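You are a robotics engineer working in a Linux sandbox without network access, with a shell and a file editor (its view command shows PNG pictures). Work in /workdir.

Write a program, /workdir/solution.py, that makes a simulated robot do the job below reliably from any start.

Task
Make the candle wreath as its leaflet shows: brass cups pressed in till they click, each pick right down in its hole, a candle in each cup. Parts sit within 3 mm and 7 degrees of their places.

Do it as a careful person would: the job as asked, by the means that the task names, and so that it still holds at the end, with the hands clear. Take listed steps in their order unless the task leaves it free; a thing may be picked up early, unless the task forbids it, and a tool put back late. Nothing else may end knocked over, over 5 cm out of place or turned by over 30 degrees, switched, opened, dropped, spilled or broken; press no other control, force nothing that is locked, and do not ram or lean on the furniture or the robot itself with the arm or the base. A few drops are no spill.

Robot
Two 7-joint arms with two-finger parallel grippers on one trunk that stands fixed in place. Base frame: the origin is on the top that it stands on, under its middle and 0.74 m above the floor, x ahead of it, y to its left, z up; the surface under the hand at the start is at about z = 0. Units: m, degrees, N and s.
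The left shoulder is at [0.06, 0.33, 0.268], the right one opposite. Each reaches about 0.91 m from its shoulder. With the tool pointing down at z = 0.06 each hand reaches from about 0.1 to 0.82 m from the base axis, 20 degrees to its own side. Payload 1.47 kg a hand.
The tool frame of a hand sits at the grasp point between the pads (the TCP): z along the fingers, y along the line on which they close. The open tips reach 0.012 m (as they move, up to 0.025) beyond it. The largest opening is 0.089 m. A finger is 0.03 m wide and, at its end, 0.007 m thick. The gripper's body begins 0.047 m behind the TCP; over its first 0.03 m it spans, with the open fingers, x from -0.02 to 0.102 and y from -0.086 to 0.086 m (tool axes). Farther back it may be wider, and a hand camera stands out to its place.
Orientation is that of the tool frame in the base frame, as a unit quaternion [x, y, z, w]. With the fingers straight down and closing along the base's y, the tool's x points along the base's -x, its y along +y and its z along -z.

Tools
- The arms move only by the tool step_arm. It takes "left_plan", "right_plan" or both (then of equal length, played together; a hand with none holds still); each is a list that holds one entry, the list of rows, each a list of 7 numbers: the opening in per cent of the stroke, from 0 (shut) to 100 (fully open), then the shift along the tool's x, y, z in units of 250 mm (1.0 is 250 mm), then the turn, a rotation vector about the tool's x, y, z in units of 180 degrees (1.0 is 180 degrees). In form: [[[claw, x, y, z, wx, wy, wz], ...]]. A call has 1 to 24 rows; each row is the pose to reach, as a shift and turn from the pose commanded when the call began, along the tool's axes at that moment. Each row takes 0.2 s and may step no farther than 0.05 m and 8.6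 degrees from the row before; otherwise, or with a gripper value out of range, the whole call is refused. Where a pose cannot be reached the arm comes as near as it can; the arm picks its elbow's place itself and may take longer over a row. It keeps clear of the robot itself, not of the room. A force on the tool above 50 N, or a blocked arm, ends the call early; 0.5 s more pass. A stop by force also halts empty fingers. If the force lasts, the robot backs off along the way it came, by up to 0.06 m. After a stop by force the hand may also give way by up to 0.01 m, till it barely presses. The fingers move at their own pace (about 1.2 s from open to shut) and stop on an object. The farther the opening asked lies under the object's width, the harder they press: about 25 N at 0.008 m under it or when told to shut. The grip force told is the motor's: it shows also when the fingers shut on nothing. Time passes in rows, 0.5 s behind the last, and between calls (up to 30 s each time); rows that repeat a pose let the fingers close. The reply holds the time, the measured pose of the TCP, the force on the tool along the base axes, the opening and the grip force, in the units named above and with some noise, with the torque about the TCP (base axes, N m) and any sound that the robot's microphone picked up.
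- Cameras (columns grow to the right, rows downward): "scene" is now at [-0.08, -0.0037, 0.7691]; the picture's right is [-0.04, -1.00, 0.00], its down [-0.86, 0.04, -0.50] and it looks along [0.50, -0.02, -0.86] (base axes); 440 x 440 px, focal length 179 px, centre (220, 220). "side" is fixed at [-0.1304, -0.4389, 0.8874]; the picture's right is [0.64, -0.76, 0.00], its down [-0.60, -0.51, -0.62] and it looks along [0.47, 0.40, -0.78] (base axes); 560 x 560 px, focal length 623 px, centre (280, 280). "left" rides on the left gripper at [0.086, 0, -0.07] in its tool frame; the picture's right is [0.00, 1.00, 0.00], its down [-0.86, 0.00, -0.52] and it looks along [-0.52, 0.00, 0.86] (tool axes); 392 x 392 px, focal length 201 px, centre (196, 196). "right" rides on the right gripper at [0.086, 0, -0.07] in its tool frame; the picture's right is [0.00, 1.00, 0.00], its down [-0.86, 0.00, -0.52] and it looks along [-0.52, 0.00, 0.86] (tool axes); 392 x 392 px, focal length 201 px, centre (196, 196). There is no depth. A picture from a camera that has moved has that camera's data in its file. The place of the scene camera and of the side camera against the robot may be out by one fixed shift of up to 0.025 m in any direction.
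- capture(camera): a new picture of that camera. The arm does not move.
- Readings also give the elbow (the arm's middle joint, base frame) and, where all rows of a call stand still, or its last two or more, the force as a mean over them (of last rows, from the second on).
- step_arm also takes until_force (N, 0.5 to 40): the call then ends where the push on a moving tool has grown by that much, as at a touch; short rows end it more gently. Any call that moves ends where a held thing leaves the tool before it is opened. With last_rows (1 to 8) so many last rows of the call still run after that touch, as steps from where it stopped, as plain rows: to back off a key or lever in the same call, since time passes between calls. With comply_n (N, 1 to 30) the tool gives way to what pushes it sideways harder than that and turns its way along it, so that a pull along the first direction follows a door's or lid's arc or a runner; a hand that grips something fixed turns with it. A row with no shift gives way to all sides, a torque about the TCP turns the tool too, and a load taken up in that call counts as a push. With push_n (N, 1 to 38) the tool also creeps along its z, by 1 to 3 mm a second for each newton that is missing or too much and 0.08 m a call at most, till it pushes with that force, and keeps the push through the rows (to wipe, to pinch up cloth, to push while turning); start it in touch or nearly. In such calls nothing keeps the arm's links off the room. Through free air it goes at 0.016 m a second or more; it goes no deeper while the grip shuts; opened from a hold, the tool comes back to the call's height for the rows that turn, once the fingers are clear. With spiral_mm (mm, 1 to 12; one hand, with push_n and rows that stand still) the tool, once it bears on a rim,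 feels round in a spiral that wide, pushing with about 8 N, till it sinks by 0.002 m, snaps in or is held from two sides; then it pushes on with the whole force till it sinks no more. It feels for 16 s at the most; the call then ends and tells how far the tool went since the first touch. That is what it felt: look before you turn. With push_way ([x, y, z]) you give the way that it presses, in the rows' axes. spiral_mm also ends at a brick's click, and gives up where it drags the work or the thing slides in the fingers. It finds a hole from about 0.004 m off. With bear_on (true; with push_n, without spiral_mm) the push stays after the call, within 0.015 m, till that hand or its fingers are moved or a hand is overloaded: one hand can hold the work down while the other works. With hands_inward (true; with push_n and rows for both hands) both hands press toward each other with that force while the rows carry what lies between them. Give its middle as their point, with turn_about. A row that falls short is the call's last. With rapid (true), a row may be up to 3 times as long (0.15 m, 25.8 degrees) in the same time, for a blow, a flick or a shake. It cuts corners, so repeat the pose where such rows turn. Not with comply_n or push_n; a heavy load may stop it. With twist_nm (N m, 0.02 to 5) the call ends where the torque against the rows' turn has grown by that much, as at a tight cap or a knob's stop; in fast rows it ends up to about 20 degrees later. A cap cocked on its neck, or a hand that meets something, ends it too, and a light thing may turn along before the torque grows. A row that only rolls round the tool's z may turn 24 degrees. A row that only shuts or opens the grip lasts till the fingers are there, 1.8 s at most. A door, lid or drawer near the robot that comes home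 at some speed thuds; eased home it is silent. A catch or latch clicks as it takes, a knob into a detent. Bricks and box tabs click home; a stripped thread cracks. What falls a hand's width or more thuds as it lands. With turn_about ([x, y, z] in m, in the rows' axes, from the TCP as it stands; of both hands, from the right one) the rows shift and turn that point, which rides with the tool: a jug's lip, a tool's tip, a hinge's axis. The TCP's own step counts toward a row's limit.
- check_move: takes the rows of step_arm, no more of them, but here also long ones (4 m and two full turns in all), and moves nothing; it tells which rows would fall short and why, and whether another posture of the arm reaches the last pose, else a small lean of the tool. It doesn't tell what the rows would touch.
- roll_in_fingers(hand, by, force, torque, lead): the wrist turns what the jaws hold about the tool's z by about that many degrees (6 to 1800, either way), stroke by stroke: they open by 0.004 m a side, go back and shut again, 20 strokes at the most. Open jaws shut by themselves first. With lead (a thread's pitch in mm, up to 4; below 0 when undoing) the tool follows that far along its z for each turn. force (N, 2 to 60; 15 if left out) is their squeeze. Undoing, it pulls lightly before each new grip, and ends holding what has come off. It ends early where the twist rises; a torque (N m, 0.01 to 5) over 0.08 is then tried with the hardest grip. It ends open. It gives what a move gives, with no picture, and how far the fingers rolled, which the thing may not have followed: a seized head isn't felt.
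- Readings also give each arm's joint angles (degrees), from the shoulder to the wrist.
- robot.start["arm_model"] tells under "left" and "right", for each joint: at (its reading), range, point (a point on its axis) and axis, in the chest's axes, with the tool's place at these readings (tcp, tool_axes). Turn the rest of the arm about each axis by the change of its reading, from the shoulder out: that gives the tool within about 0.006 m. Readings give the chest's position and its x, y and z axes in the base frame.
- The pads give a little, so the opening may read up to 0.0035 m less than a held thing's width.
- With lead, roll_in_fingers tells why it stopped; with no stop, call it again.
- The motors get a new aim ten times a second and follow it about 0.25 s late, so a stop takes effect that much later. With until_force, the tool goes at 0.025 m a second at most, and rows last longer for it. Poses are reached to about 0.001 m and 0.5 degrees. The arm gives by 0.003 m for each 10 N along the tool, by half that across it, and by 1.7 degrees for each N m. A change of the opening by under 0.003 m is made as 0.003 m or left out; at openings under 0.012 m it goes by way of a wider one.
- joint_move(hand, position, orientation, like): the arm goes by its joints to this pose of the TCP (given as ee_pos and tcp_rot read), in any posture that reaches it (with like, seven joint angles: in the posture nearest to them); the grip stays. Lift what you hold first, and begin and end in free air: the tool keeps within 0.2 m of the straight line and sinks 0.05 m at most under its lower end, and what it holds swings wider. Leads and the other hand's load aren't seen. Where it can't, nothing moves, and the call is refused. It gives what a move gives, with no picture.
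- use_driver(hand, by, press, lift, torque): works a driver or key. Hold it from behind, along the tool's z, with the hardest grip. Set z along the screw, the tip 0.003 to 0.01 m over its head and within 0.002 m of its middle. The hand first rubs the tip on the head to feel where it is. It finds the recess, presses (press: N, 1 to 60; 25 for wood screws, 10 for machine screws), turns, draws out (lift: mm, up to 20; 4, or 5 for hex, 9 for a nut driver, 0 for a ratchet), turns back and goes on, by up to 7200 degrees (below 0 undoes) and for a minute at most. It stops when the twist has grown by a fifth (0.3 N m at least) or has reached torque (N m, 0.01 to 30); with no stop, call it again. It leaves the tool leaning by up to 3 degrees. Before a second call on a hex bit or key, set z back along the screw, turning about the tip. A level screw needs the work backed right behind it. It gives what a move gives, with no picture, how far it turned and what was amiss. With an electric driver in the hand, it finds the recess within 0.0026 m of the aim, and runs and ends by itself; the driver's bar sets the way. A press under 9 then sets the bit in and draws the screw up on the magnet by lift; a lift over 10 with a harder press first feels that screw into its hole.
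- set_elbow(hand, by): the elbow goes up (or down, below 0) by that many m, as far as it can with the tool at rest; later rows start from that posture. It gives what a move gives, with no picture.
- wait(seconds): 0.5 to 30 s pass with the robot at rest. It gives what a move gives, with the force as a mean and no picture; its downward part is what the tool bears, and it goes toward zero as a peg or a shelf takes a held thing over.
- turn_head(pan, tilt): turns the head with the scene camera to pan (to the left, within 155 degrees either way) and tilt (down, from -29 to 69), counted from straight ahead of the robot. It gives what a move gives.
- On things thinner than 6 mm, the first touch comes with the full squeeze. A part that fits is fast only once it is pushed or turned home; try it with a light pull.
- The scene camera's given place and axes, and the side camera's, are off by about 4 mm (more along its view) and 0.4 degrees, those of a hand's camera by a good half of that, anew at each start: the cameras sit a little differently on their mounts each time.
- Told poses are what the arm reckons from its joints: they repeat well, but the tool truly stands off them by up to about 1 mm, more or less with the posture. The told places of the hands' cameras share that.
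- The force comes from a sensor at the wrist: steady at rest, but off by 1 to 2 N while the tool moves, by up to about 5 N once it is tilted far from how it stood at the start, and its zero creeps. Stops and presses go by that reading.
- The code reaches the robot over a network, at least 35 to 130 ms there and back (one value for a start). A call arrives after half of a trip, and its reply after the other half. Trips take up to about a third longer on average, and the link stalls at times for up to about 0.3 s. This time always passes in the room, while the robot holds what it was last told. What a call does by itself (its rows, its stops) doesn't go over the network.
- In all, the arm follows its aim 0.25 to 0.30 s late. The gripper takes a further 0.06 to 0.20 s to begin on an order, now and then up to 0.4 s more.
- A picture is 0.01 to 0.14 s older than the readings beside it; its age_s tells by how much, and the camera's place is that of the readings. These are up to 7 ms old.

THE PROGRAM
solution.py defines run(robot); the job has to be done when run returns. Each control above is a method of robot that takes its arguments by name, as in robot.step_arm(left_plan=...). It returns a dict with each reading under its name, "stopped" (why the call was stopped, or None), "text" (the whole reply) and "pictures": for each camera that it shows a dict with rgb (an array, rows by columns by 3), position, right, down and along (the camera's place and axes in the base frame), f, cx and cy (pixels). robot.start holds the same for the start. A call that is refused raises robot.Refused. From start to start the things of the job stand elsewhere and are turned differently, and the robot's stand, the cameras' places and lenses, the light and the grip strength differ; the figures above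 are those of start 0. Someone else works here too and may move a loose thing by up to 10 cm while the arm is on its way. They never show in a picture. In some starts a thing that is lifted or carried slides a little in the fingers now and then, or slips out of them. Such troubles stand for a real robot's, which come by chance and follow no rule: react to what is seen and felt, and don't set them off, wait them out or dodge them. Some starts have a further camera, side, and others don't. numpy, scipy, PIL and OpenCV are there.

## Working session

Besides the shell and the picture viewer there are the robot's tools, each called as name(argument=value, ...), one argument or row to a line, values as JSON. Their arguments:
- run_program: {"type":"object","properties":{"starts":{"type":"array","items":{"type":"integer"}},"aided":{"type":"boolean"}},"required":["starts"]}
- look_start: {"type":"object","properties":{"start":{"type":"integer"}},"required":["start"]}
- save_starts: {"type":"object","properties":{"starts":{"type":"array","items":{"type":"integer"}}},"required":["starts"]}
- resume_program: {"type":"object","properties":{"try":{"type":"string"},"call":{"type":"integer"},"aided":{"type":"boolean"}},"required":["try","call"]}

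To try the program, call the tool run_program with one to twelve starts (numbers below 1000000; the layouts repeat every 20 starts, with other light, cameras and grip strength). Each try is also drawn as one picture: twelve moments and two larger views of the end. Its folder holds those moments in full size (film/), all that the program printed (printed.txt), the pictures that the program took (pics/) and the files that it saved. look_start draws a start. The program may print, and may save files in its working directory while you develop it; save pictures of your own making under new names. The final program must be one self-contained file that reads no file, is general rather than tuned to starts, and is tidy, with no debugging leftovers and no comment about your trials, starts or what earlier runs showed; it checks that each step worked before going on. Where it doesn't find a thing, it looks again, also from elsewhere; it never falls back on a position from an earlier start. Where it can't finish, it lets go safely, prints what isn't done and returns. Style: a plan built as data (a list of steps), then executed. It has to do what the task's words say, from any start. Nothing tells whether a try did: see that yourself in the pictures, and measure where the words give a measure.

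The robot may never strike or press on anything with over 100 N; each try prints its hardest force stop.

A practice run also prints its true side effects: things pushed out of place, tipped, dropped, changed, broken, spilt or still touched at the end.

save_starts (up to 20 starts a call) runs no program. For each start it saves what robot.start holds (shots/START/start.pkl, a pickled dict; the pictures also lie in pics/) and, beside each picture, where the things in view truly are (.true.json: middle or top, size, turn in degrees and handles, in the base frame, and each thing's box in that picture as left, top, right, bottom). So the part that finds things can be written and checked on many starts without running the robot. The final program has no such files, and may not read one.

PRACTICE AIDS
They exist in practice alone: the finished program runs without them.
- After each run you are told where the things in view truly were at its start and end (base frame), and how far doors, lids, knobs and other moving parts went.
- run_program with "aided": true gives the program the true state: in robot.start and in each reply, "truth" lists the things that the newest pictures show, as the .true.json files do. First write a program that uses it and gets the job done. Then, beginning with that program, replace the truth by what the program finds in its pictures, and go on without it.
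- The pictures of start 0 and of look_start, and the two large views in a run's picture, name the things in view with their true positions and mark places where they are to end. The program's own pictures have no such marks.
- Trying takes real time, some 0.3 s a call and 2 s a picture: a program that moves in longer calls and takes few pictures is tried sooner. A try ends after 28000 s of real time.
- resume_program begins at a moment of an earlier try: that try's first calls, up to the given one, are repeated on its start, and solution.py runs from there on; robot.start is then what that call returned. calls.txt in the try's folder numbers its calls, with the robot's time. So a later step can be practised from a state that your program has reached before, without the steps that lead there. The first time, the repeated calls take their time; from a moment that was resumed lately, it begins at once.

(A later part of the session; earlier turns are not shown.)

```bash
cd /workdir; cat dev/note.py dev/ex7.py dev/st.py dev/ds.py dev/t22.py dev/t23.py; ls runs/012_start21 | head -40
```

```text
# ---- development log
import time as _time, os as _os
_S = {'n': 0, 'ims': []}
def _mm(v): return '(' + ' '.join('%.1f' % x for x in np.array(v) * 1e3) + ')'
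def _ae(z): return 'az%d el%.1f' % (np.degrees(np.arctan2(z[1], z[0])), np.degrees(np.arcsin(np.clip(z[2], -1, 1))))
def _draw(view, kind, pose, tag, size=200):
    c = view.project(pose.out(np.array([0, 0, kind.pieces[0].height * 0.6]))); dist = norm(pose.p - view.camera.p)
    half = int((0.06 if kind.name == 'candle' else 0.042) * view.focal / dist); m = np.round(c)
    im = cv2.getRectSubPix(view.rgb, (2 * half + 1, 2 * half + 1), (float(m[0]), float(m[1]))); k = size / (2 * half + 1)
    im = cv2.resize((255 * np.clip(im / 255., 0, 1) ** 0.7).astype(np.uint8), (size, size), interpolation=cv2.INTER_CUBIC)
    for pc in kind.pieces:
        uv = (view.project(pose.out(pc.points)) - m + half + .5) * k - .5
        cv2.polylines(im, [cv2.convexHull((uv * 16).astype(np.int32))], True, (255, 0, 255), 1, cv2.LINE_AA, 4)
    cv2.putText(im, '%s %s' % (_S.get('step', ''), tag), (2, 12), 0, 0.45, (255, 0, 0)); _S['ims'].append(im)
def _truth(part):
    T = [t for t in _S.get('truth') or [] if t['name'].split()[-2:][0] in part.kind.name or part.kind.name in t['name']]
    if not T: return ''
    c = part.pose.out(UP * {'candle': 0.046, 'sunflower pick': 0.011}.get(part.kind.name, 0.0168))
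    t = min(T, key=lambda t: norm(np.array(t['centre']) - c))
    return ' TRUE-est %s tilt %s' % (_mm(np.array(t['centre']) - c), t.get('tilt'))
def _save():
    ims = _S['ims']
    for n in range(0, len(ims), 40):
        b = ims[n:n + 40]; b = b + [b[0] * 0] * (-len(b) % 8)
        cv2.imwrite('fits%d.png' % (n // 40), np.vstack([np.hstack(b[i:i + 8]) for i in range(0, len(b), 8)])[..., ::-1])
class _Spy:
    def __init__(s, r): s._r = r
    def __getattr__(s, k):
        f = getattr(s._r, k)
        if k in ('start', 'Refused'): return f
        def g(**kw):
            _S['n'] += 1
            if k == 'joint_move': _mv('jump %s to %s like %s' % (kw['hand'], _mm(kw['position']), np.round(kw['like']).astype(int)), kw['orientation'] and np.round(kw['orientation'], 4).tolist())
            try: r = f(**kw)
            except Exception as e: _mv('   refused', e); _S['n'] -= 1; raise
            if k == 'joint_move': _mv('   got', _mm(r[kw['hand'] + '_ee_pos']), np.round(r[kw['hand'] + '_joint angles']).astype(int), r.get('stopped') or '')
            _S['t'] = r.get('t', _S.get('t')); _S['last'] = r if 't' in r and k != 'capture' else _S.get('last')
            if k == 'capture': _S['truth'] = r.get('truth'); _S.setdefault('truths', []).append(r.get('truth'))
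            if r.get('heard') or (r.get('stopped') and kw.get('until_force', 99) > 5.5 and 'spiral_mm' not in kw): LOG('   !', k, kw.get('until_force'), 'heard', r.get('heard'), 'stopped', str(r.get('stopped'))[:110])
            return r
        return g
def LOG(*a):
    with open('log.txt', 'a') as f: print('[%d %.0f]' % (_S['n'], _S.get('t') or 0), *a, file=f)
def _mv(*a):
    with open('moves.txt', 'a') as f: print('[%d %.0f]' % (_S['n'], _S.get('t') or 0), *a, file=f)
def _dump(tag):
    import pickle
    job = _S.get('job')
    if not job or not job.scene: return
    sc = job.scene; pz = lambda p: p and (p.p, p.R); ix = lambda p: sc.parts.index(p) if p in sc.parts else None
    d = dict(tag=tag, call=_S['n'], step=_S.get('step'), start={k: v for k, v in job.robot.start.items() if k != 'pictures'}, bench=pz(sc.bench), ring=pz(sc.ring),
             parts=[(p.kind.name, pz(p.pose), p.state) for p in sc.parts], done={PLAN.index(s): ix(p) for s, p in job.done.items()}, in_work=ix(job.in_work),
             arms=[dict(camera_error=a.camera_error, white=a.white, aim=pz(a.aim), tool=pz(a.tool), hold=pz(a.hold), jaws=a.jaws, opening=a.opening, joints=a.joints, part=ix(a.part), width=getattr(a, 'width', 0)) for a in job.arms])
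    with open('states.pkl', 'ab') as f: pickle.dump(d, f)
class _Stop(BaseException): pass
def NOTE(what, *a):
    if what == 'step' and PLAN.index(a[0]) >= _S.get('until', 99): raise _Stop()
    if what == 'attempt': return _dump('attempt')
    job = _S.get('job'); B = job.scene.bench if job and job.scene else None
    F = lambda arm: _S['last'][arm.name + '_ft_force']
    if what == 'start': _S['job'] = a[0]
    elif what == 'step': _S['step'] = PLAN.index(a[0]); LOG('== step', _S['step'], a[0].kind.name, a[0].hole)
    elif what == 'examine':
        LOG('examine', a[0].name, _mm(B.into(a[1].p)), _ae(a[1].z), '%.2f %.2f' % a[2], _truth(Part(a[0], a[1])))
        for v in a[3]: _draw(v, a[0], a[1], 'examine')
        if _S.get('keep'):
            import pickle
            pz = lambda p: (p.p, p.R)
            with open('exam.pkl', 'ab') as f: pickle.dump(dict(call=_S['n'], kind=a[0].name, pose=pz(a[1]), q=tuple(a[2]), point=a[4], truth=_S.get('truths', [])[-3:], bench=pz(B), ring=pz(job.scene.ring),
                parts=[(p.kind.name, pz(p.pose), p.state) for p in job.scene.parts], views=[dict(rgb=v.rgb.round().astype(np.uint8), told=pz(v.told), camera=pz(v.camera), focal=v.focal, middle=v.middle, white=v.white, hand=[(pz(b.pose), b.half) for b in v.hand]) for v in a[3]]), f)
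    elif what in ('pick', 'check'):
        LOG(what, a[0].state, _mm(B.into(a[1].p)), 'moved', _mm(a[1].p - a[0].pose.p), '%.2f %.2f' % a[2], _truth(Part(a[0].kind, a[1]))); _draw(a[3], a[0].kind, a[1], what)
    elif what == 'grip': LOG('grip', a[0].name, 'opening', a[0].opening, 'skew %.0f lean %.0f' % (angle_between(-a[0].tool.z, a[1].pose.z), angle_between(-a[0].tool.z, UP)), 'F', F(a[0]))
    elif what == 'hand':
        LOG('hand', 'moved', _mm(a[0].tool.R.T @ (a[2].out(UP * a[1].kind.pieces[0].height) - a[1].centre)), 'tilt %.1f' % angle_between(a[2].z, a[1].pose.z), '%.2f %.2f' % a[3], 'op', a[0].opening, _truth(Part(a[1].kind, a[2]))); _draw(a[4], a[1].kind, a[2], what)
    elif what == 'seat': LOG('seat', None if a[2] is None else _mm((a[2] - a[1].p)[:2]))
    elif what in ('touch', 'press', 'wiggle', 'spiral_mm'): LOG(what, 'at', _mm(a[0].tool.p - a[1].p), 'F', F(a[0]), bool(_S['last']['stopped']))
    elif what == 'lay': LOG('lay', _mm(B.into(a[1].pose.p)), _ae(a[1].pose.z), 'off %.1f' % ((a[0].tool.p - a[2].p)[2] * 1e3), 'lean %.0f' % angle_between(-a[0].tool.z, UP), 'F', F(a[0]))
    elif what == 'end': LOG('end', len(job.done))
    elif what == 'stem': LOG('stem %.2f %.2f' % a[0])
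    else: LOG(what, *a)
_run = run
_print = print
def print(*a, **k):
    if 'file' not in k: LOG('PRINT', *a); _dump(str(a[0]))
    _print(*a, **k)
def run(robot):
    try: _run(_Spy(robot))
    except _Stop: pass
    except Exception:
        import traceback; LOG(traceback.format_exc()); raise
    finally: _save()
# harness: let parts fall at random places of their way
_S['keep']=True; _S['drops']={}
_travel=Job.travel
def _drop(self,arm,goal):
    rng=_S.setdefault('rng',np.random.default_rng(int(self.robot.start['left_ee_pos'][0]*1e4+self.robot.start['right_ee_pos'][1]*1e6)%2**31+SEED))
    part=arm.part; key=_S.get('step')
    if part and key not in _S['drops'] and norm((goal.p-arm.tool.p)[:2])>0.06:
        _S['drops'][key]=rng.random()<PDROP[part.kind.name.split()[0]]
        if _S['drops'][key]:
            route=self.planner.route(arm,goal); qs=[arm.joints]+[q for _,q in route]
            n=int(np.argmax([norm(b-a) for a,b in zip(qs,qs[1:])]))
            for pose,q in route[:n]: arm.jump(pose,q)
            f=np.clip(rng.uniform(-0.1,1.1),0,1); q=qs[n]+f*(qs[n+1]-qs[n]); arm.jump(arm.chain(q)[0],q)
            LOG('DROP',part.kind.name,'f %.2f'%f,_mm(self.scene.bench.into(part.centre)))
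            arm.part=None; part.state='fallen'; arm.set_jaws(arm.width+0.008); arm.set_jaws(0)
            raise Setback('dropped on purpose')
    _travel(self,arm,goal)
Job.travel=_drop
SEED=0; PDROP=dict(brass=0.6,boxwood=0.4,eucalyptus=0.3,sunflower=0.6,pompom=0.5,candle=0.6); TRIES=6
from ds import *
globals().update(G:=load('abcdefg'))
class Rb: Refused=KeyError
def states(run):
    out=[]; f=open(f'/workdir/runs/{run}/states.pkl','rb')
    while True:
        try: out.append(pickle.load(f))
        except EOFError: return out
def restore(d,robot=None):
    r=robot or Rb(); r.start=d['start']; job=Job(r); pz=lambda x: x and Pose(*x); K={k.name:k for k in KINDS}
    job.scene=sc=Scene(pz(d['bench'])); sc.ring=pz(d['ring']); job.planner=Planner(sc,job.arms)
    sc.parts=[Part(K[n],pz(p),s) for n,p,s in d['parts']]; job.done={PLAN[s]:sc.parts[i] for s,i in d['done'].items()}
    job.in_work=None if d['in_work'] is None else sc.parts[d['in_work']]
    for a,x in zip(job.arms,d['arms']):
        for k,v in x.items(): setattr(a,k,pz(v) if k in('aim','tool','hold') else (None if v is None else sc.parts[v]) if k=='part' else v)
    return job
def desc(g,part): return g and 'skew %.0f lean %.0f roll %.0f w %.0f play %.0f'%(angle_between(-g.tool.z,part.pose.z),angle_between(-g.tool.z,UP),np.degrees(np.arcsin(g.tool.R[2,1])),g.width*1e3,(g.opening-g.width)*500)
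import glob,pickle,sys,time,numpy as np,cv2
sys.path.insert(0,'/workdir'); sys.path.insert(0,'/workdir/dev')
from mont import mont
np.set_printoptions(precision=2,suppress=True,linewidth=170)
def load(*names):
    g={}
    exec(''.join(open(f).read() for f in sorted(glob.glob('/workdir/src/*.py')) if f.split('/')[-1][0] in names[0]),g)
    return g
FILES=sorted(glob.glob('/workdir/runs/00[34]*/log.pkl'))
def draw(view,kind,pose,half=None,size=300):
    c=view.project(pose.out(np.array([0,0,kind.pieces[0].height*0.6]))); dist=np.linalg.norm(pose.p-view.camera.p)
    half=half or int((0.07 if kind.name=='candle' else 0.042)*view.focal/dist); m=np.round(c)
    im=cv2.getRectSubPix(view.rgb,(2*half+1,2*half+1),(float(m[0]),float(m[1]))); k=size/(2*half+1)
    im=cv2.resize((255*np.clip(im/255.,0,1)**0.7).astype(np.uint8),(size,size),interpolation=cv2.INTER_CUBIC)
    for pc in kind.pieces:
        uv=(view.project(pose.out(pc.points))-m+half+.5)*k-.5
        cv2.polylines(im,[cv2.convexHull((uv*16).astype(np.int32))],True,(255,0,255),1,cv2.LINE_AA,4)
    return im
def azel(z): return round(np.degrees(np.arctan2(z[1],z[0]))),round(np.degrees(np.arcsin(np.clip(z[2],-1,1))),1)
from st import *
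import json
def pic(run,name):
    j=json.load(open(f'runs/{run}/pics/{name}.json')); j['rgb']=cv2.imread(f'runs/{run}/pics/{name}.png')[...,::-1].copy(); return j
if __name__=='__main__':
    c=np.array([0.38-0.110,0.085+0.131,0.028]); ims=[]
    names=sorted(f.split('/')[-1][:-4] for f in glob.glob('runs/008_start38/pics/*_left.png'))
    for n in names[10:13]:
        j=pic('008_start38',n); print(n,j.keys()); v=View(j); m=v.project(c); half=48
        im=cv2.getRectSubPix(j['rgb'],(2*half+1,)*2,tuple(map(float,m))).astype(np.float32)
        a=cv2.resize(im,(400,400),interpolation=cv2.INTER_CUBIC); ims.append(np.clip(a,0,255).astype(np.uint8))
        g=np.log(cv2.GaussianBlur(im,(0,0),0.8)[...,0]+5); g=g-cv2.GaussianBlur(g,(0,0),5)
        ims.append(cv2.cvtColor(cv2.resize(np.clip(128+g*900,0,255).astype(np.uint8),(400,400),interpolation=cv2.INTER_CUBIC),cv2.COLOR_GRAY2RGB))
    cv2.imwrite('v/a.png',np.vstack([np.hstack(ims[0::2]),np.hstack(ims[1::2])])[...,::-1])
from st import *
job=restore(states('011_start23')[0]); sc=job.scene; P=job.planner; B=sc.bench
for a in job.arms: a.tool=a.aim=P.home(a); a.joints=a.solve(a.tool)
part=Part(CUP,B@Pose(np.array((-23.4,-253,38.4))/1e3,aimed(162,44))); sc.parts.append(part); a=job.arms[1]
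t=time.time(); G_=list(itertools.islice(P.grasps(a,part,False),10)); print([desc(g,part) for g in G_],time.time()-t)
near=sorted([p for p in sc.parts if p is not part],key=lambda p:norm(p.centre-part.centre))[:4]
for o in near:
    t=time.time(); g=next(P.grasps(a,part,False,[o]),None); print(o.kind.name,B.into(o.centre)*1e3,desc(g,part),round(time.time()-t,1))
calls.txt
exam.pkl
film
film.png
fits0.png
fits1.png
fits2.png
fits3.png
fits4.png
log.txt
moves.txt
pics
printed.txt
solution.py
states.pkl
```

```bash
cd /workdir/runs; for s in 21 23 25 26; do echo "=== $s"; grep -E "DROP|PRINT|examine|lay |end|Trace" 012_start$s/log.txt | cut -c1-150 | awk '{k=$0; sub(/^\[[0-9]+ [0-9]+\] /,"",k); if(k==p){n++} else {if(n)print "   x" n; n=0; print}; p=k}' | head -70; done
```

```text
=== 21
[43 70] examine brass cup (-60.3 -414.3 18.1) az-89 el-9.6 0.84 0.93 
[49 83] examine brass cup (53.5 -417.0 18.6) az-99 el-11.4 0.83 0.94 
[57 98] examine sunflower pick (62.7 -170.0 15.3) az22 el24.3 0.76 0.96  TRUE-est (-1.1 -0.6 1.1) tilt 71
[64 116] examine brass cup (80.4 415.0 19.5) az83 el-11.6 0.84 0.94 
[71 127] examine brass cup (-39.6 426.0 18.4) az93 el-11.6 0.83 0.92 
[82 152] DROP sunflower pick f 0.40 (90.8 -312.3 162.1)
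[84 155] PRINT Hole 2: dropped on purpose.
[98 175] examine sunflower pick (84.9 -323.6 36.8) az-121 el18.6 0.86 0.95  TRUE-est (1.8 0.7 0.7) tilt 71
[101 184] PRINT Hole 2: the sunflower pick isn't where it was.
[109 194] examine sunflower pick (84.0 -323.8 33.8) az-121 el23.2 0.68 0.94  TRUE-est (2.5 0.8 2.8) tilt 71
[120 224] lay (-14.9 -515.7 6.9) az60 el19.8 off -0.9 lean 2 F [0.0, 0.0, 0.4]
[129 238] examine sunflower pick (-16.7 -515.2 7.0) az58 el23.1 0.81 0.88  TRUE-est (0.1 -2.4 0.7) tilt 71
[141 270] lay (-0.4 499.5 12.3) az-89 el43.9 off -1.2 lean 44 F [-0.7, -1.1, 0.3]
[151 285] examine brass cup (2.2 500.4 10.5) az-86 el43.5 0.88 0.96 
[162 312] lay (79.8 499.2 11.3) az-89 el44.1 off -2.2 lean 45 F [-0.9, -1.0, 0.2]
[171 326] examine brass cup (80.0 500.2 10.2) az-93 el43.9 0.87 0.96 
[198 372] DROP brass cup f 0.00 (2.7 489.5 135.6)
[200 375] PRINT Hole 6: dropped on purpose.
[212 392] examine brass cup (-13.0 473.8 18.5) az-173 el-12.2 0.84 0.89 
[224 420] lay (-9.5 490.0 11.5) az0 el43.8 off -2.0 lean 56 F [1.2, -0.9, -1.8]
[234 435] examine brass cup (-9.3 488.1 10.5) az-2 el45.1 0.87 0.96 
[263 496] DROP brass cup f 0.89 (73.4 -472.7 77.3)
[265 499] PRINT Hole 10: dropped on purpose.
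[276 515] examine brass cup (90.9 -465.9 10.0) az1 el43.9 0.86 0.96 
[286 538] lay (-75.3 -481.9 11.7) az-119 el44.0 off -1.8 lean 56 F [-0.4, -0.4, -0.3]
[298 555] examine brass cup (-75.5 -481.0 9.6) az-128 el42.8 0.82 0.94 
[323 600] DROP brass cup f 0.44 (143.2 -319.1 135.7)
[325 603] PRINT Hole 14: dropped on purpose.
[338 622] examine brass cup (288.9 -311.1 8.9) az-28 el40.4 0.77 0.88 
[352 659] lay (75.1 -497.8 9.0) az59 el44.1 off -4.4 lean 21 F [-0.9, 0.1, -0.4]
[361 673] examine brass cup (75.4 -497.4 9.2) az55 el46.1 0.86 0.95 
[404 755] DROP boxwood pick f 0.00 (-104.4 279.6 144.1)
[406 758] PRINT Hole 7: dropped on purpose.
[416 770] examine boxwood pick (-89.1 253.1 50.0) az120 el16.4 0.96 0.97  TRUE-est (-7.8 11.9 -9.8) tilt 0
[497 919] DROP eucalyptus pick f 0.09 (-37.4 -195.1 145.6)
[499 921] PRINT Hole 9: dropped on purpose.
[510 936] examine eucalyptus pick (-15.7 -244.7 34.2) az-177 el22.5 0.92 0.98  TRUE-est (-12.8 15.4 6.4) tilt 89
[510 936] PRINT Hole 9: there is no way to take the eucalyptus pick.
[517 953] examine eucalyptus pick (-16.0 -245.3 33.3) az-178 el23.6 0.92 0.98  TRUE-est (-12.7 15.8 6.9) tilt 89
[537 994] PRINT Hole 13: the fingers met something on their way to the eucalyptus pick.
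[545 1006] examine eucalyptus pick (-16.1 -243.0 35.7) az172 el21.3 0.93 0.99  TRUE-est (-12.4 16.0 1.2) tilt 71
[550 1018] PRINT Hole 13: the fingers met something on their way to the eucalyptus pick.
[558 1030] examine eucalyptus pick (-15.9 -243.8 36.3) az172 el20.3 0.93 1.00  TRUE-est (-12.5 16.8 0.8) tilt 71
[563 1040] PRINT Hole 13: the fingers met something on their way to the eucalyptus pick.
[572 1054] examine eucalyptus pick (-16.0 -244.1 35.4) az174 el21.6 0.93 0.99  TRUE-est (-12.4 15.7 1.4) tilt 71
[577 1065] PRINT Hole 13: the fingers met something on their way to the eucalyptus pick.
[585 1077] examine eucalyptus pick (-15.9 -245.0 35.7) az172 el21.4 0.93 1.00  TRUE-est (-13.5 16.1 1.1) tilt 71
[590 1090] PRINT Hole 13: the fingers met something on their way to the eucalyptus pick.
[598 1103] examine eucalyptus pick (-64.8 -260.9 33.6) az43 el25.5 0.93 0.99  TRUE-est (9.8 23.4 2.1) tilt 71
[606 1122] PRINT Hole 13: the fingers didn't close on the eucalyptus pick.
[616 1138] examine eucalyptus pick (-62.9 -264.0 33.2) az43 el26.3 0.93 0.99  TRUE-est (10.1 23.5 2.4) tilt 71
[626 1157] DROP sunflower pick f 0.53 (88.7 107.2 155.4)
[628 1160] PRINT Hole 0: dropped on purpose.
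[647 1187] examine sunflower pick (129.1 129.8 14.9) az10 el24.3 0.87 0.94  TRUE-est (-2.8 -0.2 1.6) tilt 71
[650 1194] PRINT Hole 0: the sunflower pick isn't where it was.
[661 1208] examine sunflower pick (129.1 129.6 14.4) az11 el24.9 0.85 0.94  TRUE-est (-2.7 -0.2 2.0) tilt 71
[667 1223] PRINT Hole 0: the sunflower pick isn't where it was.
[678 1237] examine sunflower pick (129.3 129.4 14.5) az11 el24.8 0.83 0.94  TRUE-est (-3.0 -0.0 1.9) tilt 71
[690 1265] lay (25.6 475.0 7.0) az150 el20.2 off -0.6 lean 15 F [-0.2, -0.1, 0.1]
[700 1279] examine sunflower pick (26.8 473.6 7.7) az147 el20.8 0.84 0.90  TRUE-est (1.3 -1.0 0.3) tilt 71
[761 1403] DROP pompom pick f 0.99 (0.5 -112.5 147.8)
[763 1407] PRINT Hole 12: dropped on purpose.
[774 1421] examine pompom pick (-9.3 -135.1 37.9) az-111 el-1.3 0.86 1.00  TRUE-est (1.3 0.8 1.5) tilt 91
[800 1473] DROP candle f 0.12 (104.0 194.0 150.9)
[802 1476] PRINT Hole 2: dropped on purpose.
[814 1491] examine candle (104.3 192.7 114.7) az124 el-89.9 0.96 0.98  TRUE-est (-1.3 0.6 6.3) tilt 0
[814 1491] PRINT Hole 2: there is no way to take the candle.
[821 1505] examine candle (104.5 193.1 29.1) az-109 el89.6 0.97 0.98  TRUE-est (-1.4 0.5 -0.1) tilt 0
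[858 1573] DROP candle f 0.00 (103.5 -209.1 146.9)
[860 1576] PRINT Hole 10: dropped on purpose.
=== 23
[42 70] examine brass cup (-53.0 -406.8 12.6) az22 el88.9 0.93 0.96 
[48 79] examine brass cup (53.1 -413.5 9.7) az-149 el43.6 0.90 0.97 
[56 94] examine brass cup (83.3 411.0 17.4) az89 el-10.9 0.85 0.93 
[62 104] examine brass cup (-29.8 419.9 17.3) az88 el-9.9 0.79 0.92 
[72 128] DROP brass cup f 1.00 (0.2 489.9 72.7)
[74 130] PRINT Hole 2: dropped on purpose.
[87 150] examine brass cup (-1.2 486.3 9.6) az84 el44.8 0.86 0.95 
[98 178] lay (80.2 499.8 11.5) az-90 el43.9 off -1.9 lean 44 F [1.5, -0.2, 0.6]
[107 193] examine brass cup (78.5 501.3 9.7) az-86 el43.7 0.88 0.95 
[153 282] DROP brass cup f 0.00 (-52.5 -406.8 129.5)
[155 284] PRINT Hole 10: dropped on purpose.
[166 301] examine brass cup (-45.0 -415.4 10.4) az-61 el43.5 0.86 0.96 
[212 390] DROP boxwood pick f 0.11 (-91.0 198.4 151.0)
[214 393] PRINT Hole 3: dropped on purpose.
[224 405] examine boxwood pick (-84.6 237.7 32.2) az61 el24.0 0.83 0.95  TRUE-est (3.3 -0.7 19.0) tilt 134
[224 405] PRINT Hole 3: there is no way to take the boxwood pick.
[230 421] examine boxwood pick (-86.5 238.5 32.6) az57 el24.0 0.82 0.94  TRUE-est (4.3 -1.0 18.6) tilt 134
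[285 531] lay (-14.4 464.8 5.8) az59 el19.8 off -2.1 lean 22 F [0.7, 0.4, 0.7]
[295 547] examine boxwood pick (-1.9 491.7 -14.7) az-24 el89.9 0.83 0.93  TRUE-est (-4.2 -11.2 26.9) tilt 134
[295 547] PRINT Hole 15: there is no way to take the boxwood pick.
[302 560] examine boxwood pick (-1.9 491.7 -14.7) az-76 el89.7 0.84 0.93  TRUE-est (-4.2 -11.1 26.9) tilt 134
[302 560] PRINT Hole 15: there is no way to take the boxwood pick.
[310 576] examine boxwood pick (-2.0 491.2 -14.5) az139 el89.8 0.82 0.93  TRUE-est (-4.1 -10.8 26.7) tilt 134
[310 576] PRINT Hole 15: there is no way to take the boxwood pick.
[317 591] examine boxwood pick (-1.6 491.4 -14.9) az138 el89.4 0.84 0.93  TRUE-est (-4.4 -11.0 27.1) tilt 134
[317 591] PRINT Hole 15: there is no way to take the boxwood pick.
[324 605] examine boxwood pick (-1.6 491.2 -14.5) az108 el89.0 0.83 0.93  TRUE-est (-4.4 -10.9 26.7) tilt 134
[324 605] PRINT Hole 15: there is no way to take the boxwood pick.
[332 619] examine boxwood pick (-2.1 491.6 -14.6) az19 el89.2 0.84 0.93  TRUE-est (-4.2 -11.2 26.8) tilt 134
[416 778] DROP sunflower pick f 0.43 (-4.3 -104.7 146.8)
[418 781] PRINT Hole 8: dropped on purpose.
[432 802] examine sunflower pick (-5.8 -160.3 45.0) az132 el-89.3 0.59 0.95  TRUE-est (-1.3 -0.3 3.0) tilt 180
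[461 850] examine sunflower pick (-125.6 -270.6 -5.5) az-72 el18.0 0.03 0.26  TRUE-est (115.2 120.1 39.1) tilt 180
[478 875] examine sunflower pick (-6.2 -160.2 44.8) az62 el-89.2 0.60 0.95  TRUE-est (-1.0 -0.5 3.2) tilt 180
[509 926] examine sunflower pick (-34.7 -169.7 -17.5) az-91 el19.1 0.00 0.00  TRUE-est (27.9 19.6 50.9) tilt 180
[515 936] examine sunflower pick (-12.4 -219.3 -17.7) az-136 el10.9 0.00 0.00  TRUE-est (13.0 66.2 52.6) tilt 180
[521 944] examine sunflower pick (-124.0 -186.8 -16.1) az7 el0.2 0.00 0.19  TRUE-est (105.9 24.9 53.1) tilt 180
[529 958] examine sunflower pick (-6.0 -160.5 45.0) az-97 el-89.7 0.60 0.94  TRUE-est (-1.1 0.1 3.0) tilt 180
[564 1016] examine sunflower pick (115.1 351.2 -14.9) az-141 el-10.5 0.00 0.00  TRUE-est (3.2 -343.9 59.9) tilt 0
[570 1028] examine sunflower pick (68.5 392.9 -16.3) az-80 el-4.5 0.00 0.00  TRUE-est (39.5 -381.6 60.1) tilt 0
[609 1092] PRINT Hole 8: no sunflower pick is in sight.
[620 1111] examine sunflower pick (-6.1 -160.5 44.9) az-95 el-89.3 0.59 0.94  TRUE-est (-1.1 0.1 3.1) tilt 180
[685 1219] PRINT Hole 8: no sunflower pick is in sight.
[696 1236] examine sunflower pick (-6.0 -160.4 45.0) az-98 el-89.5 0.60 0.95  TRUE-est (-1.1 -0.0 3.0) tilt 180
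[761 1341] PRINT Hole 8: no sunflower pick is in sight.
[772 1358] examine sunflower pick (-6.0 -160.6 45.2) az-70 el-89.3 0.58 0.95  TRUE-est (-1.2 0.2 2.8) tilt 180
[784 1380] examine sunflower pick (-92.8 -161.0 -31.0) az-83 el15.9 0.00 0.00  TRUE-est (84.5 11.0 65.0) tilt 180
[791 1391] examine sunflower pick (14.4 -216.3 -25.4) az164 el7.2 0.00 0.00  TRUE-est (-11.0 53.0 61.0) tilt 180
[846 1480] examine sunflower pick (-36.8 223.1 -35.4) az52 el9.2 0.00 0.00  TRUE-est (140.0 -231.1 76.7) tilt 0
[852 1490] examine sunflower pick (2.2 195.5 -42.5) az51 el9.8 0.00 0.00  TRUE-est (100.9 -203.5 83.7) tilt 0
[863 1509] PRINT Hole 8: no sunflower pick is in sight.
[875 1525] examine sunflower pick (-6.3 -160.5 44.6) az70 el-89.2 0.58 0.95  TRUE-est (-0.9 -0.1 3.4) tilt 180
[912 1585] examine sunflower pick (33.3 210.6 -20.6) az-54 el9.4 0.00 0.00  TRUE-est (70.3 -201.2 61.8) tilt 0
[948 1644] PRINT Hole 8: no sunflower pick is in sight.
[956 1658] DROP pompom pick f 0.89 (7.4 130.5 148.3)
[958 1662] PRINT Hole 4: dropped on purpose.
[968 1676] examine pompom pick (-8.4 -6.8 16.9) az84 el20.8 0.93 0.99  TRUE-est (-3.2 -1.3 1.2) tilt 70
[976 1688] examine sunflower pick (-18.9 308.2 -5.2) az-130 el13.3 0.01 0.36  TRUE-est (135.7 -299.5 45.7) tilt 0
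[983 1700] examine sunflower pick (30.7 265.8 -43.2) az-98 el-0.5 0.00 0.00  TRUE-est (80.9 -254.4 86.3) tilt 0
[990 1710] examine sunflower pick (12.6 156.7 -37.5) az50 el9.8 0.00 0.00  TRUE-est (90.4 -164.6 78.6) tilt 0
[996 1720] examine sunflower pick (-9.9 236.6 -11.2) az-129 el6.1 0.00 0.00  TRUE-est (126.8 -227.7 53.0) tilt 0
[1003 1733] examine sunflower pick (9.7 273.1 -30.5) az0 el5.3 0.00 0.00  TRUE-est (89.2 -272.7 72.4) tilt 0
[1020 1760] examine sunflower pick (-6.0 -160.3 45.1) az-108 el-89.5 0.59 0.94  TRUE-est (-1.1 -0.1 2.9) tilt 180
[1081 1864] lay (80.2 461.1 8.3) az89 el20.0 off 0.4 lean 10 F [0.7, -0.3, -0.3]
[1090 1878] examine pompom pick (68.6 461.8 7.4) az85 el20.1 0.85 0.99  TRUE-est (-0.1 -2.0 0.9) tilt 71
[1114 1954] PRINT Hole 4: the pompom pick doesn't sit right.
[1121 1964] examine pompom pick (-22.0 94.0 41.2) az38 el14.4 0.73 0.61  TRUE-est (-1.0 -0.5 1.6) tilt 72
[1145 2001] examine sunflower pick (-6.0 -160.5 44.9) az127 el-88.6 0.58 0.94  TRUE-est (-1.0 -0.2 3.1) tilt 180
[1190 2076] PRINT Hole 4: there is no way to take the pompom pick.
[1196 2088] examine pompom pick (-21.9 94.5 40.5) az37 el15.2 0.73 0.65  TRUE-est (-1.0 -0.9 2.1) tilt 72
=== 25
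[43 72] examine brass cup (84.2 -424.6 11.8) az-154 el88.5 0.94 0.98 
[49 83] examine brass cup (-46.1 -410.5 12.5) az-172 el89.6 0.95 0.98 
[56 97] examine brass cup (39.1 406.6 12.4) az-119 el88.0 0.92 0.97 
[64 113] DROP brass cup f 1.00 (78.5 79.3 129.7)
[66 116] PRINT Hole 2: dropped on purpose.
[76 131] examine brass cup (79.8 78.5 33.7) az147 el87.7 0.97 0.96 
[100 173] DROP brass cup f 0.23 (45.0 330.2 133.5)
[102 176] PRINT Hole 6: dropped on purpose.
[113 190] examine brass cup (45.4 332.5 41.8) az-127 el87.5 0.95 0.99 
[136 235] DROP brass cup f 0.50 (-3.6 -227.9 110.6)
[138 238] PRINT Hole 10: dropped on purpose.
[149 255] examine brass cup (-2.7 -229.6 38.9) az-32 el44.9 0.93 0.97 
[149 255] PRINT Hole 10: there is no way to take the brass cup.
[156 277] examine brass cup (-2.6 -229.4 38.8) az-32 el45.1 0.94 0.96 
[168 309] lay (-9.2 -490.0 12.2) az0 el43.9 off -1.3 lean 46 F [-0.2, -0.4, -0.1]
[177 323] examine brass cup (-9.9 -491.9 10.2) az-5 el45.5 0.88 0.96 
[192 355] PRINT Hole 14: there is no way to take the brass cup.
[199 372] examine brass cup (-2.6 -229.4 38.9) az-31 el45.3 0.94 0.96 
[199 372] PRINT Hole 14: there is no way to take the brass cup.
[206 392] examine brass cup (-2.4 -229.4 38.7) az-32 el45.4 0.94 0.96 
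[206 392] PRINT Hole 14: there is no way to take the brass cup.
[213 414] examine brass cup (-2.5 -229.3 38.8) az-32 el45.1 0.94 0.96 
[213 414] PRINT Hole 14: there is no way to take the brass cup.
[220 434] examine brass cup (-2.6 -229.4 38.9) az-32 el45.2 0.94 0.96 
[220 434] PRINT Hole 14: there is no way to take the brass cup.
[227 456] examine brass cup (-2.5 -229.3 39.0) az-32 el45.1 0.94 0.96 
[227 456] PRINT Hole 14: there is no way to take the brass cup.
[234 478] examine brass cup (-2.6 -229.4 38.8) az-32 el45.4 0.94 0.96 
[258 528] DROP boxwood pick f 0.81 (-89.1 92.8 159.8)
[260 531] PRINT Hole 7: dropped on purpose.
[273 551] examine boxwood pick (-189.1 -15.3 11.1) az8 el33.6 0.95 0.97  TRUE-est (-1.4 -0.4 -0.4) tilt 58
[362 728] DROP eucalyptus pick f 0.64 (-63.4 -96.5 146.6)
[364 731] PRINT Hole 9: dropped on purpose.
[375 744] examine eucalyptus pick (-197.0 -96.4 -11.9) az19 el72.6 0.74 0.96  TRUE-est (1.8 13.3 24.8) tilt 134
[375 744] PRINT Hole 9: there is no way to take the eucalyptus pick.
[381 753] examine eucalyptus pick (-192.3 -99.9 -13.5) az60 el76.6 0.74 0.96  TRUE-est (-0.1 15.0 26.1) tilt 134
[392 784] lay (-9.5 -490.2 9.5) az0 el44.1 off -3.9 lean 16 F [0.2, 0.4, -0.4]
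[401 797] examine brass cup (-9.8 -489.9 9.8) az0 el45.4 0.89 0.96 
[408 810] examine eucalyptus pick (-48.6 -305.9 46.2) az63 el22.7 0.94 0.99  TRUE-est (6.6 11.9 -7.7) tilt 0
[422 837] PRINT Hole 13: there is no way to take the eucalyptus pick.
[429 848] examine eucalyptus pick (-196.3 -107.4 -10.2) az61 el59.9 0.75 0.96  TRUE-est (1.8 18.6 24.6) tilt 134
[429 848] PRINT Hole 13: there is no way to take the eucalyptus pick.
[435 855] examine eucalyptus pick (-192.7 -100.0 -14.0) az59 el76.5 0.74 0.97  TRUE-est (0.2 15.2 26.6) tilt 134
[435 855] PRINT Hole 13: there is no way to take the eucalyptus pick.
[441 862] examine eucalyptus pick (-196.0 -106.9 -10.5) az61 el61.1 0.75 0.97  TRUE-est (1.6 18.3 24.8) tilt 134
[441 862] PRINT Hole 13: there is no way to take the eucalyptus pick.
[447 870] examine eucalyptus pick (-196.0 -107.4 -10.6) az61 el60.7 0.75 0.96  TRUE-est (1.7 18.7 24.9) tilt 134
[447 870] PRINT Hole 13: there is no way to take the eucalyptus pick.
[453 878] examine eucalyptus pick (-192.3 -99.7 -13.8) az59 el77.5 0.74 0.97  TRUE-est (-0.0 15.1 26.4) tilt 134
[453 878] PRINT Hole 13: there is no way to take the eucalyptus pick.
[459 886] examine eucalyptus pick (-192.6 -99.9 -13.5) az59 el76.5 0.74 0.96  TRUE-est (0.2 15.1 26.2) tilt 134
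[467 900] DROP sunflower pick f 0.51 (88.3 -116.2 154.2)
[469 903] PRINT Hole 0: dropped on purpose.
[481 919] examine sunflower pick (97.2 -131.9 15.2) az-49 el22.9 0.79 0.97  TRUE-est (-0.2 2.7 1.5) tilt 71
[494 951] lay (80.3 -519.8 7.6) az89 el20.3 off 0.0 lean 16 F [-0.5, 0.3, 0.5]
[504 966] examine sunflower pick (80.1 -519.6 7.0) az87 el21.2 0.85 0.93  TRUE-est (0.7 -1.6 1.0) tilt 71
[533 1025] DROP sunflower pick f 0.53 (84.4 -169.4 158.2)
[535 1028] PRINT Hole 8: dropped on purpose.
[547 1045] examine sunflower pick (73.2 -148.4 15.3) az-170 el25.1 0.77 0.97  TRUE-est (3.3 -1.0 1.0) tilt 71
[547 1045] PRINT Hole 8: there is no way to take the sunflower pick.
[554 1062] examine sunflower pick (73.6 -149.7 16.0) az-173 el24.0 0.77 0.97  TRUE-est (3.0 -0.1 0.5) tilt 71
[554 1062] PRINT Hole 8: there is no way to take the sunflower pick.
[561 1079] examine sunflower pick (73.5 -150.0 16.0) az-174 el24.1 0.78 0.97  TRUE-est (3.2 0.1 0.5) tilt 71
[561 1079] PRINT Hole 8: there is no way to take the sunflower pick.
[568 1096] examine sunflower pick (73.6 -149.7 16.4) az-173 el23.5 0.78 0.98  TRUE-est (3.0 -0.1 0.2) tilt 71
[568 1096] PRINT Hole 8: there is no way to take the sunflower pick.
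[575 1112] examine sunflower pick (73.8 -149.8 16.4) az-174 el23.4 0.79 0.97  TRUE-est (2.9 -0.1 0.2) tilt 71
[575 1112] PRINT Hole 8: there is no way to take the sunflower pick.
[582 1128] examine sunflower pick (73.7 -150.1 16.0) az-174 el24.1 0.77 0.97  TRUE-est (2.9 0.0 0.5) tilt 71
[591 1145] DROP pompom pick f 0.14 (36.1 258.0 145.6)
=== 26
[43 72] examine brass cup (-89.4 -418.3 12.2) az-69 el88.1 0.94 0.98 
[49 81] examine brass cup (61.2 -408.8 12.5) az117 el87.9 0.95 0.99 
[56 95] examine brass cup (-81.7 425.1 19.1) az69 el-14.2 0.85 0.91 
[62 107] examine brass cup (85.6 396.8 20.4) az77 el86.6 0.95 0.98 
[90 169] lay (5.3 498.0 11.0) az-119 el44.1 off -2.4 lean 56 F [0.0, 0.5, 0.2]
[100 184] examine brass cup (6.0 496.4 9.8) az-119 el44.9 0.90 0.96 
[169 318] DROP boxwood pick f 0.93 (-94.2 58.5 149.3)
[171 321] PRINT Hole 7: dropped on purpose.
[186 343] examine boxwood pick (-0.5 -69.9 20.4) az18 el13.5 0.95 0.98  TRUE-est (0.2 -2.0 -0.4) tilt 70
[186 343] PRINT Hole 7: there is no way to take the boxwood pick.
[194 357] examine boxwood pick (0.8 -65.9 14.5) az11 el26.0 0.94 0.99  TRUE-est (-0.4 -3.9 2.1) tilt 70
[226 425] PRINT Hole 15: there is no way to take the boxwood pick.
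[233 436] examine boxwood pick (-0.6 -69.5 20.8) az18 el13.6 0.94 0.99  TRUE-est (0.3 -2.3 -0.8) tilt 70
[233 436] PRINT Hole 15: there is no way to take the boxwood pick.
[240 450] examine boxwood pick (0.1 -70.9 19.8) az20 el15.6 0.94 0.98  TRUE-est (-0.1 -1.6 -0.3) tilt 70
[240 450] PRINT Hole 15: there is no way to take the boxwood pick.
[247 464] examine boxwood pick (1.2 -66.3 13.8) az12 el27.8 0.94 0.98  TRUE-est (-0.5 -3.6 2.4) tilt 70
[247 464] PRINT Hole 15: there is no way to take the boxwood pick.
[255 479] examine boxwood pick (1.6 -67.1 13.3) az14 el28.6 0.94 0.98  TRUE-est (-0.7 -3.3 2.7) tilt 70
[255 479] PRINT Hole 15: there is no way to take the boxwood pick.
[262 494] examine boxwood pick (-0.3 -70.6 20.2) az19 el14.3 0.94 0.98  TRUE-est (0.1 -1.6 -0.3) tilt 70
[262 494] PRINT Hole 15: there is no way to take the boxwood pick.
[270 508] examine boxwood pick (-0.2 -70.5 19.9) az19 el14.8 0.94 0.99  TRUE-est (0.0 -1.8 -0.2) tilt 70
[338 640] DROP sunflower pick f 0.42 (81.1 130.2 155.8)
[340 643] PRINT Hole 0: dropped on purpose.
[351 660] examine sunflower pick (127.6 144.8 -10.0) az-154 el15.0 0.21 0.89  TRUE-est (-38.2 -13.4 39.1) tilt 39
[358 674] examine sunflower pick (-27.7 191.5 -20.5) az-9 el11.0 0.00 0.21  TRUE-est (97.1 -62.3 50.4) tilt 39
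[365 688] examine sunflower pick (-50.9 249.6 -4.4) az-61 el8.2 0.00 0.00  TRUE-est (126.0 -112.6 34.9) tilt 39
[377 711] examine sunflower pick (-130.7 -164.8 -15.1) az-31 el1.0 0.00 0.31  TRUE-est (156.2 -38.9 53.9) tilt 0
[384 728] examine sunflower pick (83.4 128.5 21.6) az-137 el56.5 0.91 0.93  TRUE-est (0.9 2.6 1.2) tilt 39
[409 783] DROP sunflower pick f 0.58 (-31.5 -79.0 147.3)
[411 786] PRINT Hole 8: dropped on purpose.
[425 806] examine sunflower pick (38.4 -26.4 16.8) az10 el21.2 0.83 0.98  TRUE-est (-1.1 -1.4 0.3) tilt 71
[425 806] PRINT Hole 8: there is no way to take the sunflower pick.
[432 827] examine sunflower pick (38.3 -26.6 17.5) az10 el20.5 0.83 0.98  TRUE-est (-1.1 -1.2 -0.4) tilt 71
[432 827] PRINT Hole 8: there is no way to take the sunflower pick.
[439 848] examine sunflower pick (38.2 -26.5 17.1) az11 el20.7 0.83 0.98  TRUE-est (-0.9 -1.4 -0.0) tilt 71
[439 848] PRINT Hole 8: there is no way to take the sunflower pick.
[446 870] examine sunflower pick (38.4 -26.7 17.1) az11 el20.7 0.84 0.98  TRUE-est (-1.1 -1.1 0.0) tilt 71
[446 870] PRINT Hole 8: there is no way to take the sunflower pick.
[454 892] examine sunflower pick (38.2 -26.6 17.0) az11 el20.5 0.83 0.98  TRUE-est (-1.0 -1.3 0.2) tilt 71
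[454 892] PRINT Hole 8: there is no way to take the sunflower pick.
[461 913] examine sunflower pick (38.2 -26.4 17.3) az10 el20.7 0.82 0.98  TRUE-est (-1.0 -1.4 -0.2) tilt 71
[470 934] DROP pompom pick f 0.56 (28.0 182.1 146.7)
[472 936] PRINT Hole 4: dropped on purpose.
[482 949] examine pompom pick (16.4 146.1 17.0) az-124 el81.3 0.86 1.00  TRUE-est (1.9 9.2 3.4) tilt 36
[482 949] PRINT Hole 4: there is no way to take the pompom pick.
[489 965] examine pompom pick (17.1 146.2 17.2) az-127 el80.5 0.86 0.99  TRUE-est (1.5 9.2 3.2) tilt 36
[490 971] PRINT Hole 4: there is no way to take the pompom pick.
[497 984] examine pompom pick (37.3 -278.8 27.7) az-169 el84.5 0.94 0.99  TRUE-est (-1.2 -0.8 0.6) tilt 0
[498 987] PRINT Hole 4: there is no way to take the pompom pick.
[505 1001] examine pompom pick (16.6 146.4 17.5) az-123 el80.8 0.86 0.99  TRUE-est (1.8 9.0 2.9) tilt 36
[505 1001] PRINT Hole 4: there is no way to take the pompom pick.
[513 1018] examine pompom pick (16.5 145.8 17.2) az-126 el82.0 0.86 1.00  TRUE-est (1.7 9.2 3.2) tilt 36
[525 1051] lay (-0.0 461.2 6.6) az90 el19.8 off -1.4 lean 46 F [-0.5, 0.3, -0.3]
[535 1065] examine pompom pick (-1.6 451.4 7.6) az88 el20.5 0.87 0.99  TRUE-est (0.1 -0.8 1.5) tilt 70
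[547 1093] DROP pompom pick f 0.91 (45.3 -60.2 155.1)
[549 1096] PRINT Hole 12: dropped on purpose.
[561 1115] examine pompom pick (32.3 53.6 16.9) az-169 el17.2 0.90 0.99  TRUE-est (-28.0 5.5 6.1) tilt 92
[573 1144] lay (-28.9 490.4 6.2) az0 el20.0 off -1.7 lean 3 F [-0.8, -0.2, -0.4]
[582 1157] examine pompom pick (25.0 466.1 17.6) az145 el-1.1 0.85 0.99  TRUE-est (0.6 0.4 1.7) tilt 90
[608 1211] DROP candle f 0.82 (86.9 99.2 171.5)
[610 1214] PRINT Hole 2: dropped on purpose.
[622 1231] examine candle (120.2 96.1 19.4) az55 el-0.4 0.96 0.93  TRUE-est (-0.5 0.9 0.9) tilt 90
[635 1260] lay (-0.2 543.3 10.4) az-89 el-0.3 off -0.8 lean 1 F [-0.6, -0.2, -0.5]
[644 1273] examine candle (-0.9 542.0 9.8) az-89 el0.0 0.96 1.00  TRUE-est (0.6 1.2 1.2) tilt 90
[702 1396] lay (-0.2 437.1 9.6) az89 el0.3 off -1.1 lean 1 F [-0.3, -0.5, -0.7]
[711 1411] examine candle (0.3 435.4 9.7) az90 el0.1 0.96 1.00  TRUE-est (-0.0 0.8 1.3) tilt 90
[721 1432] lay (0.1 437.1 9.8) az89 el0.1 off -1.1 lean 3 F [-0.2, -0.3, -0.6]
[730 1445] examine candle (-0.2 437.0 9.7) az90 el0.1 0.95 1.00  TRUE-est (0.3 0.3 1.2) tilt 90
```

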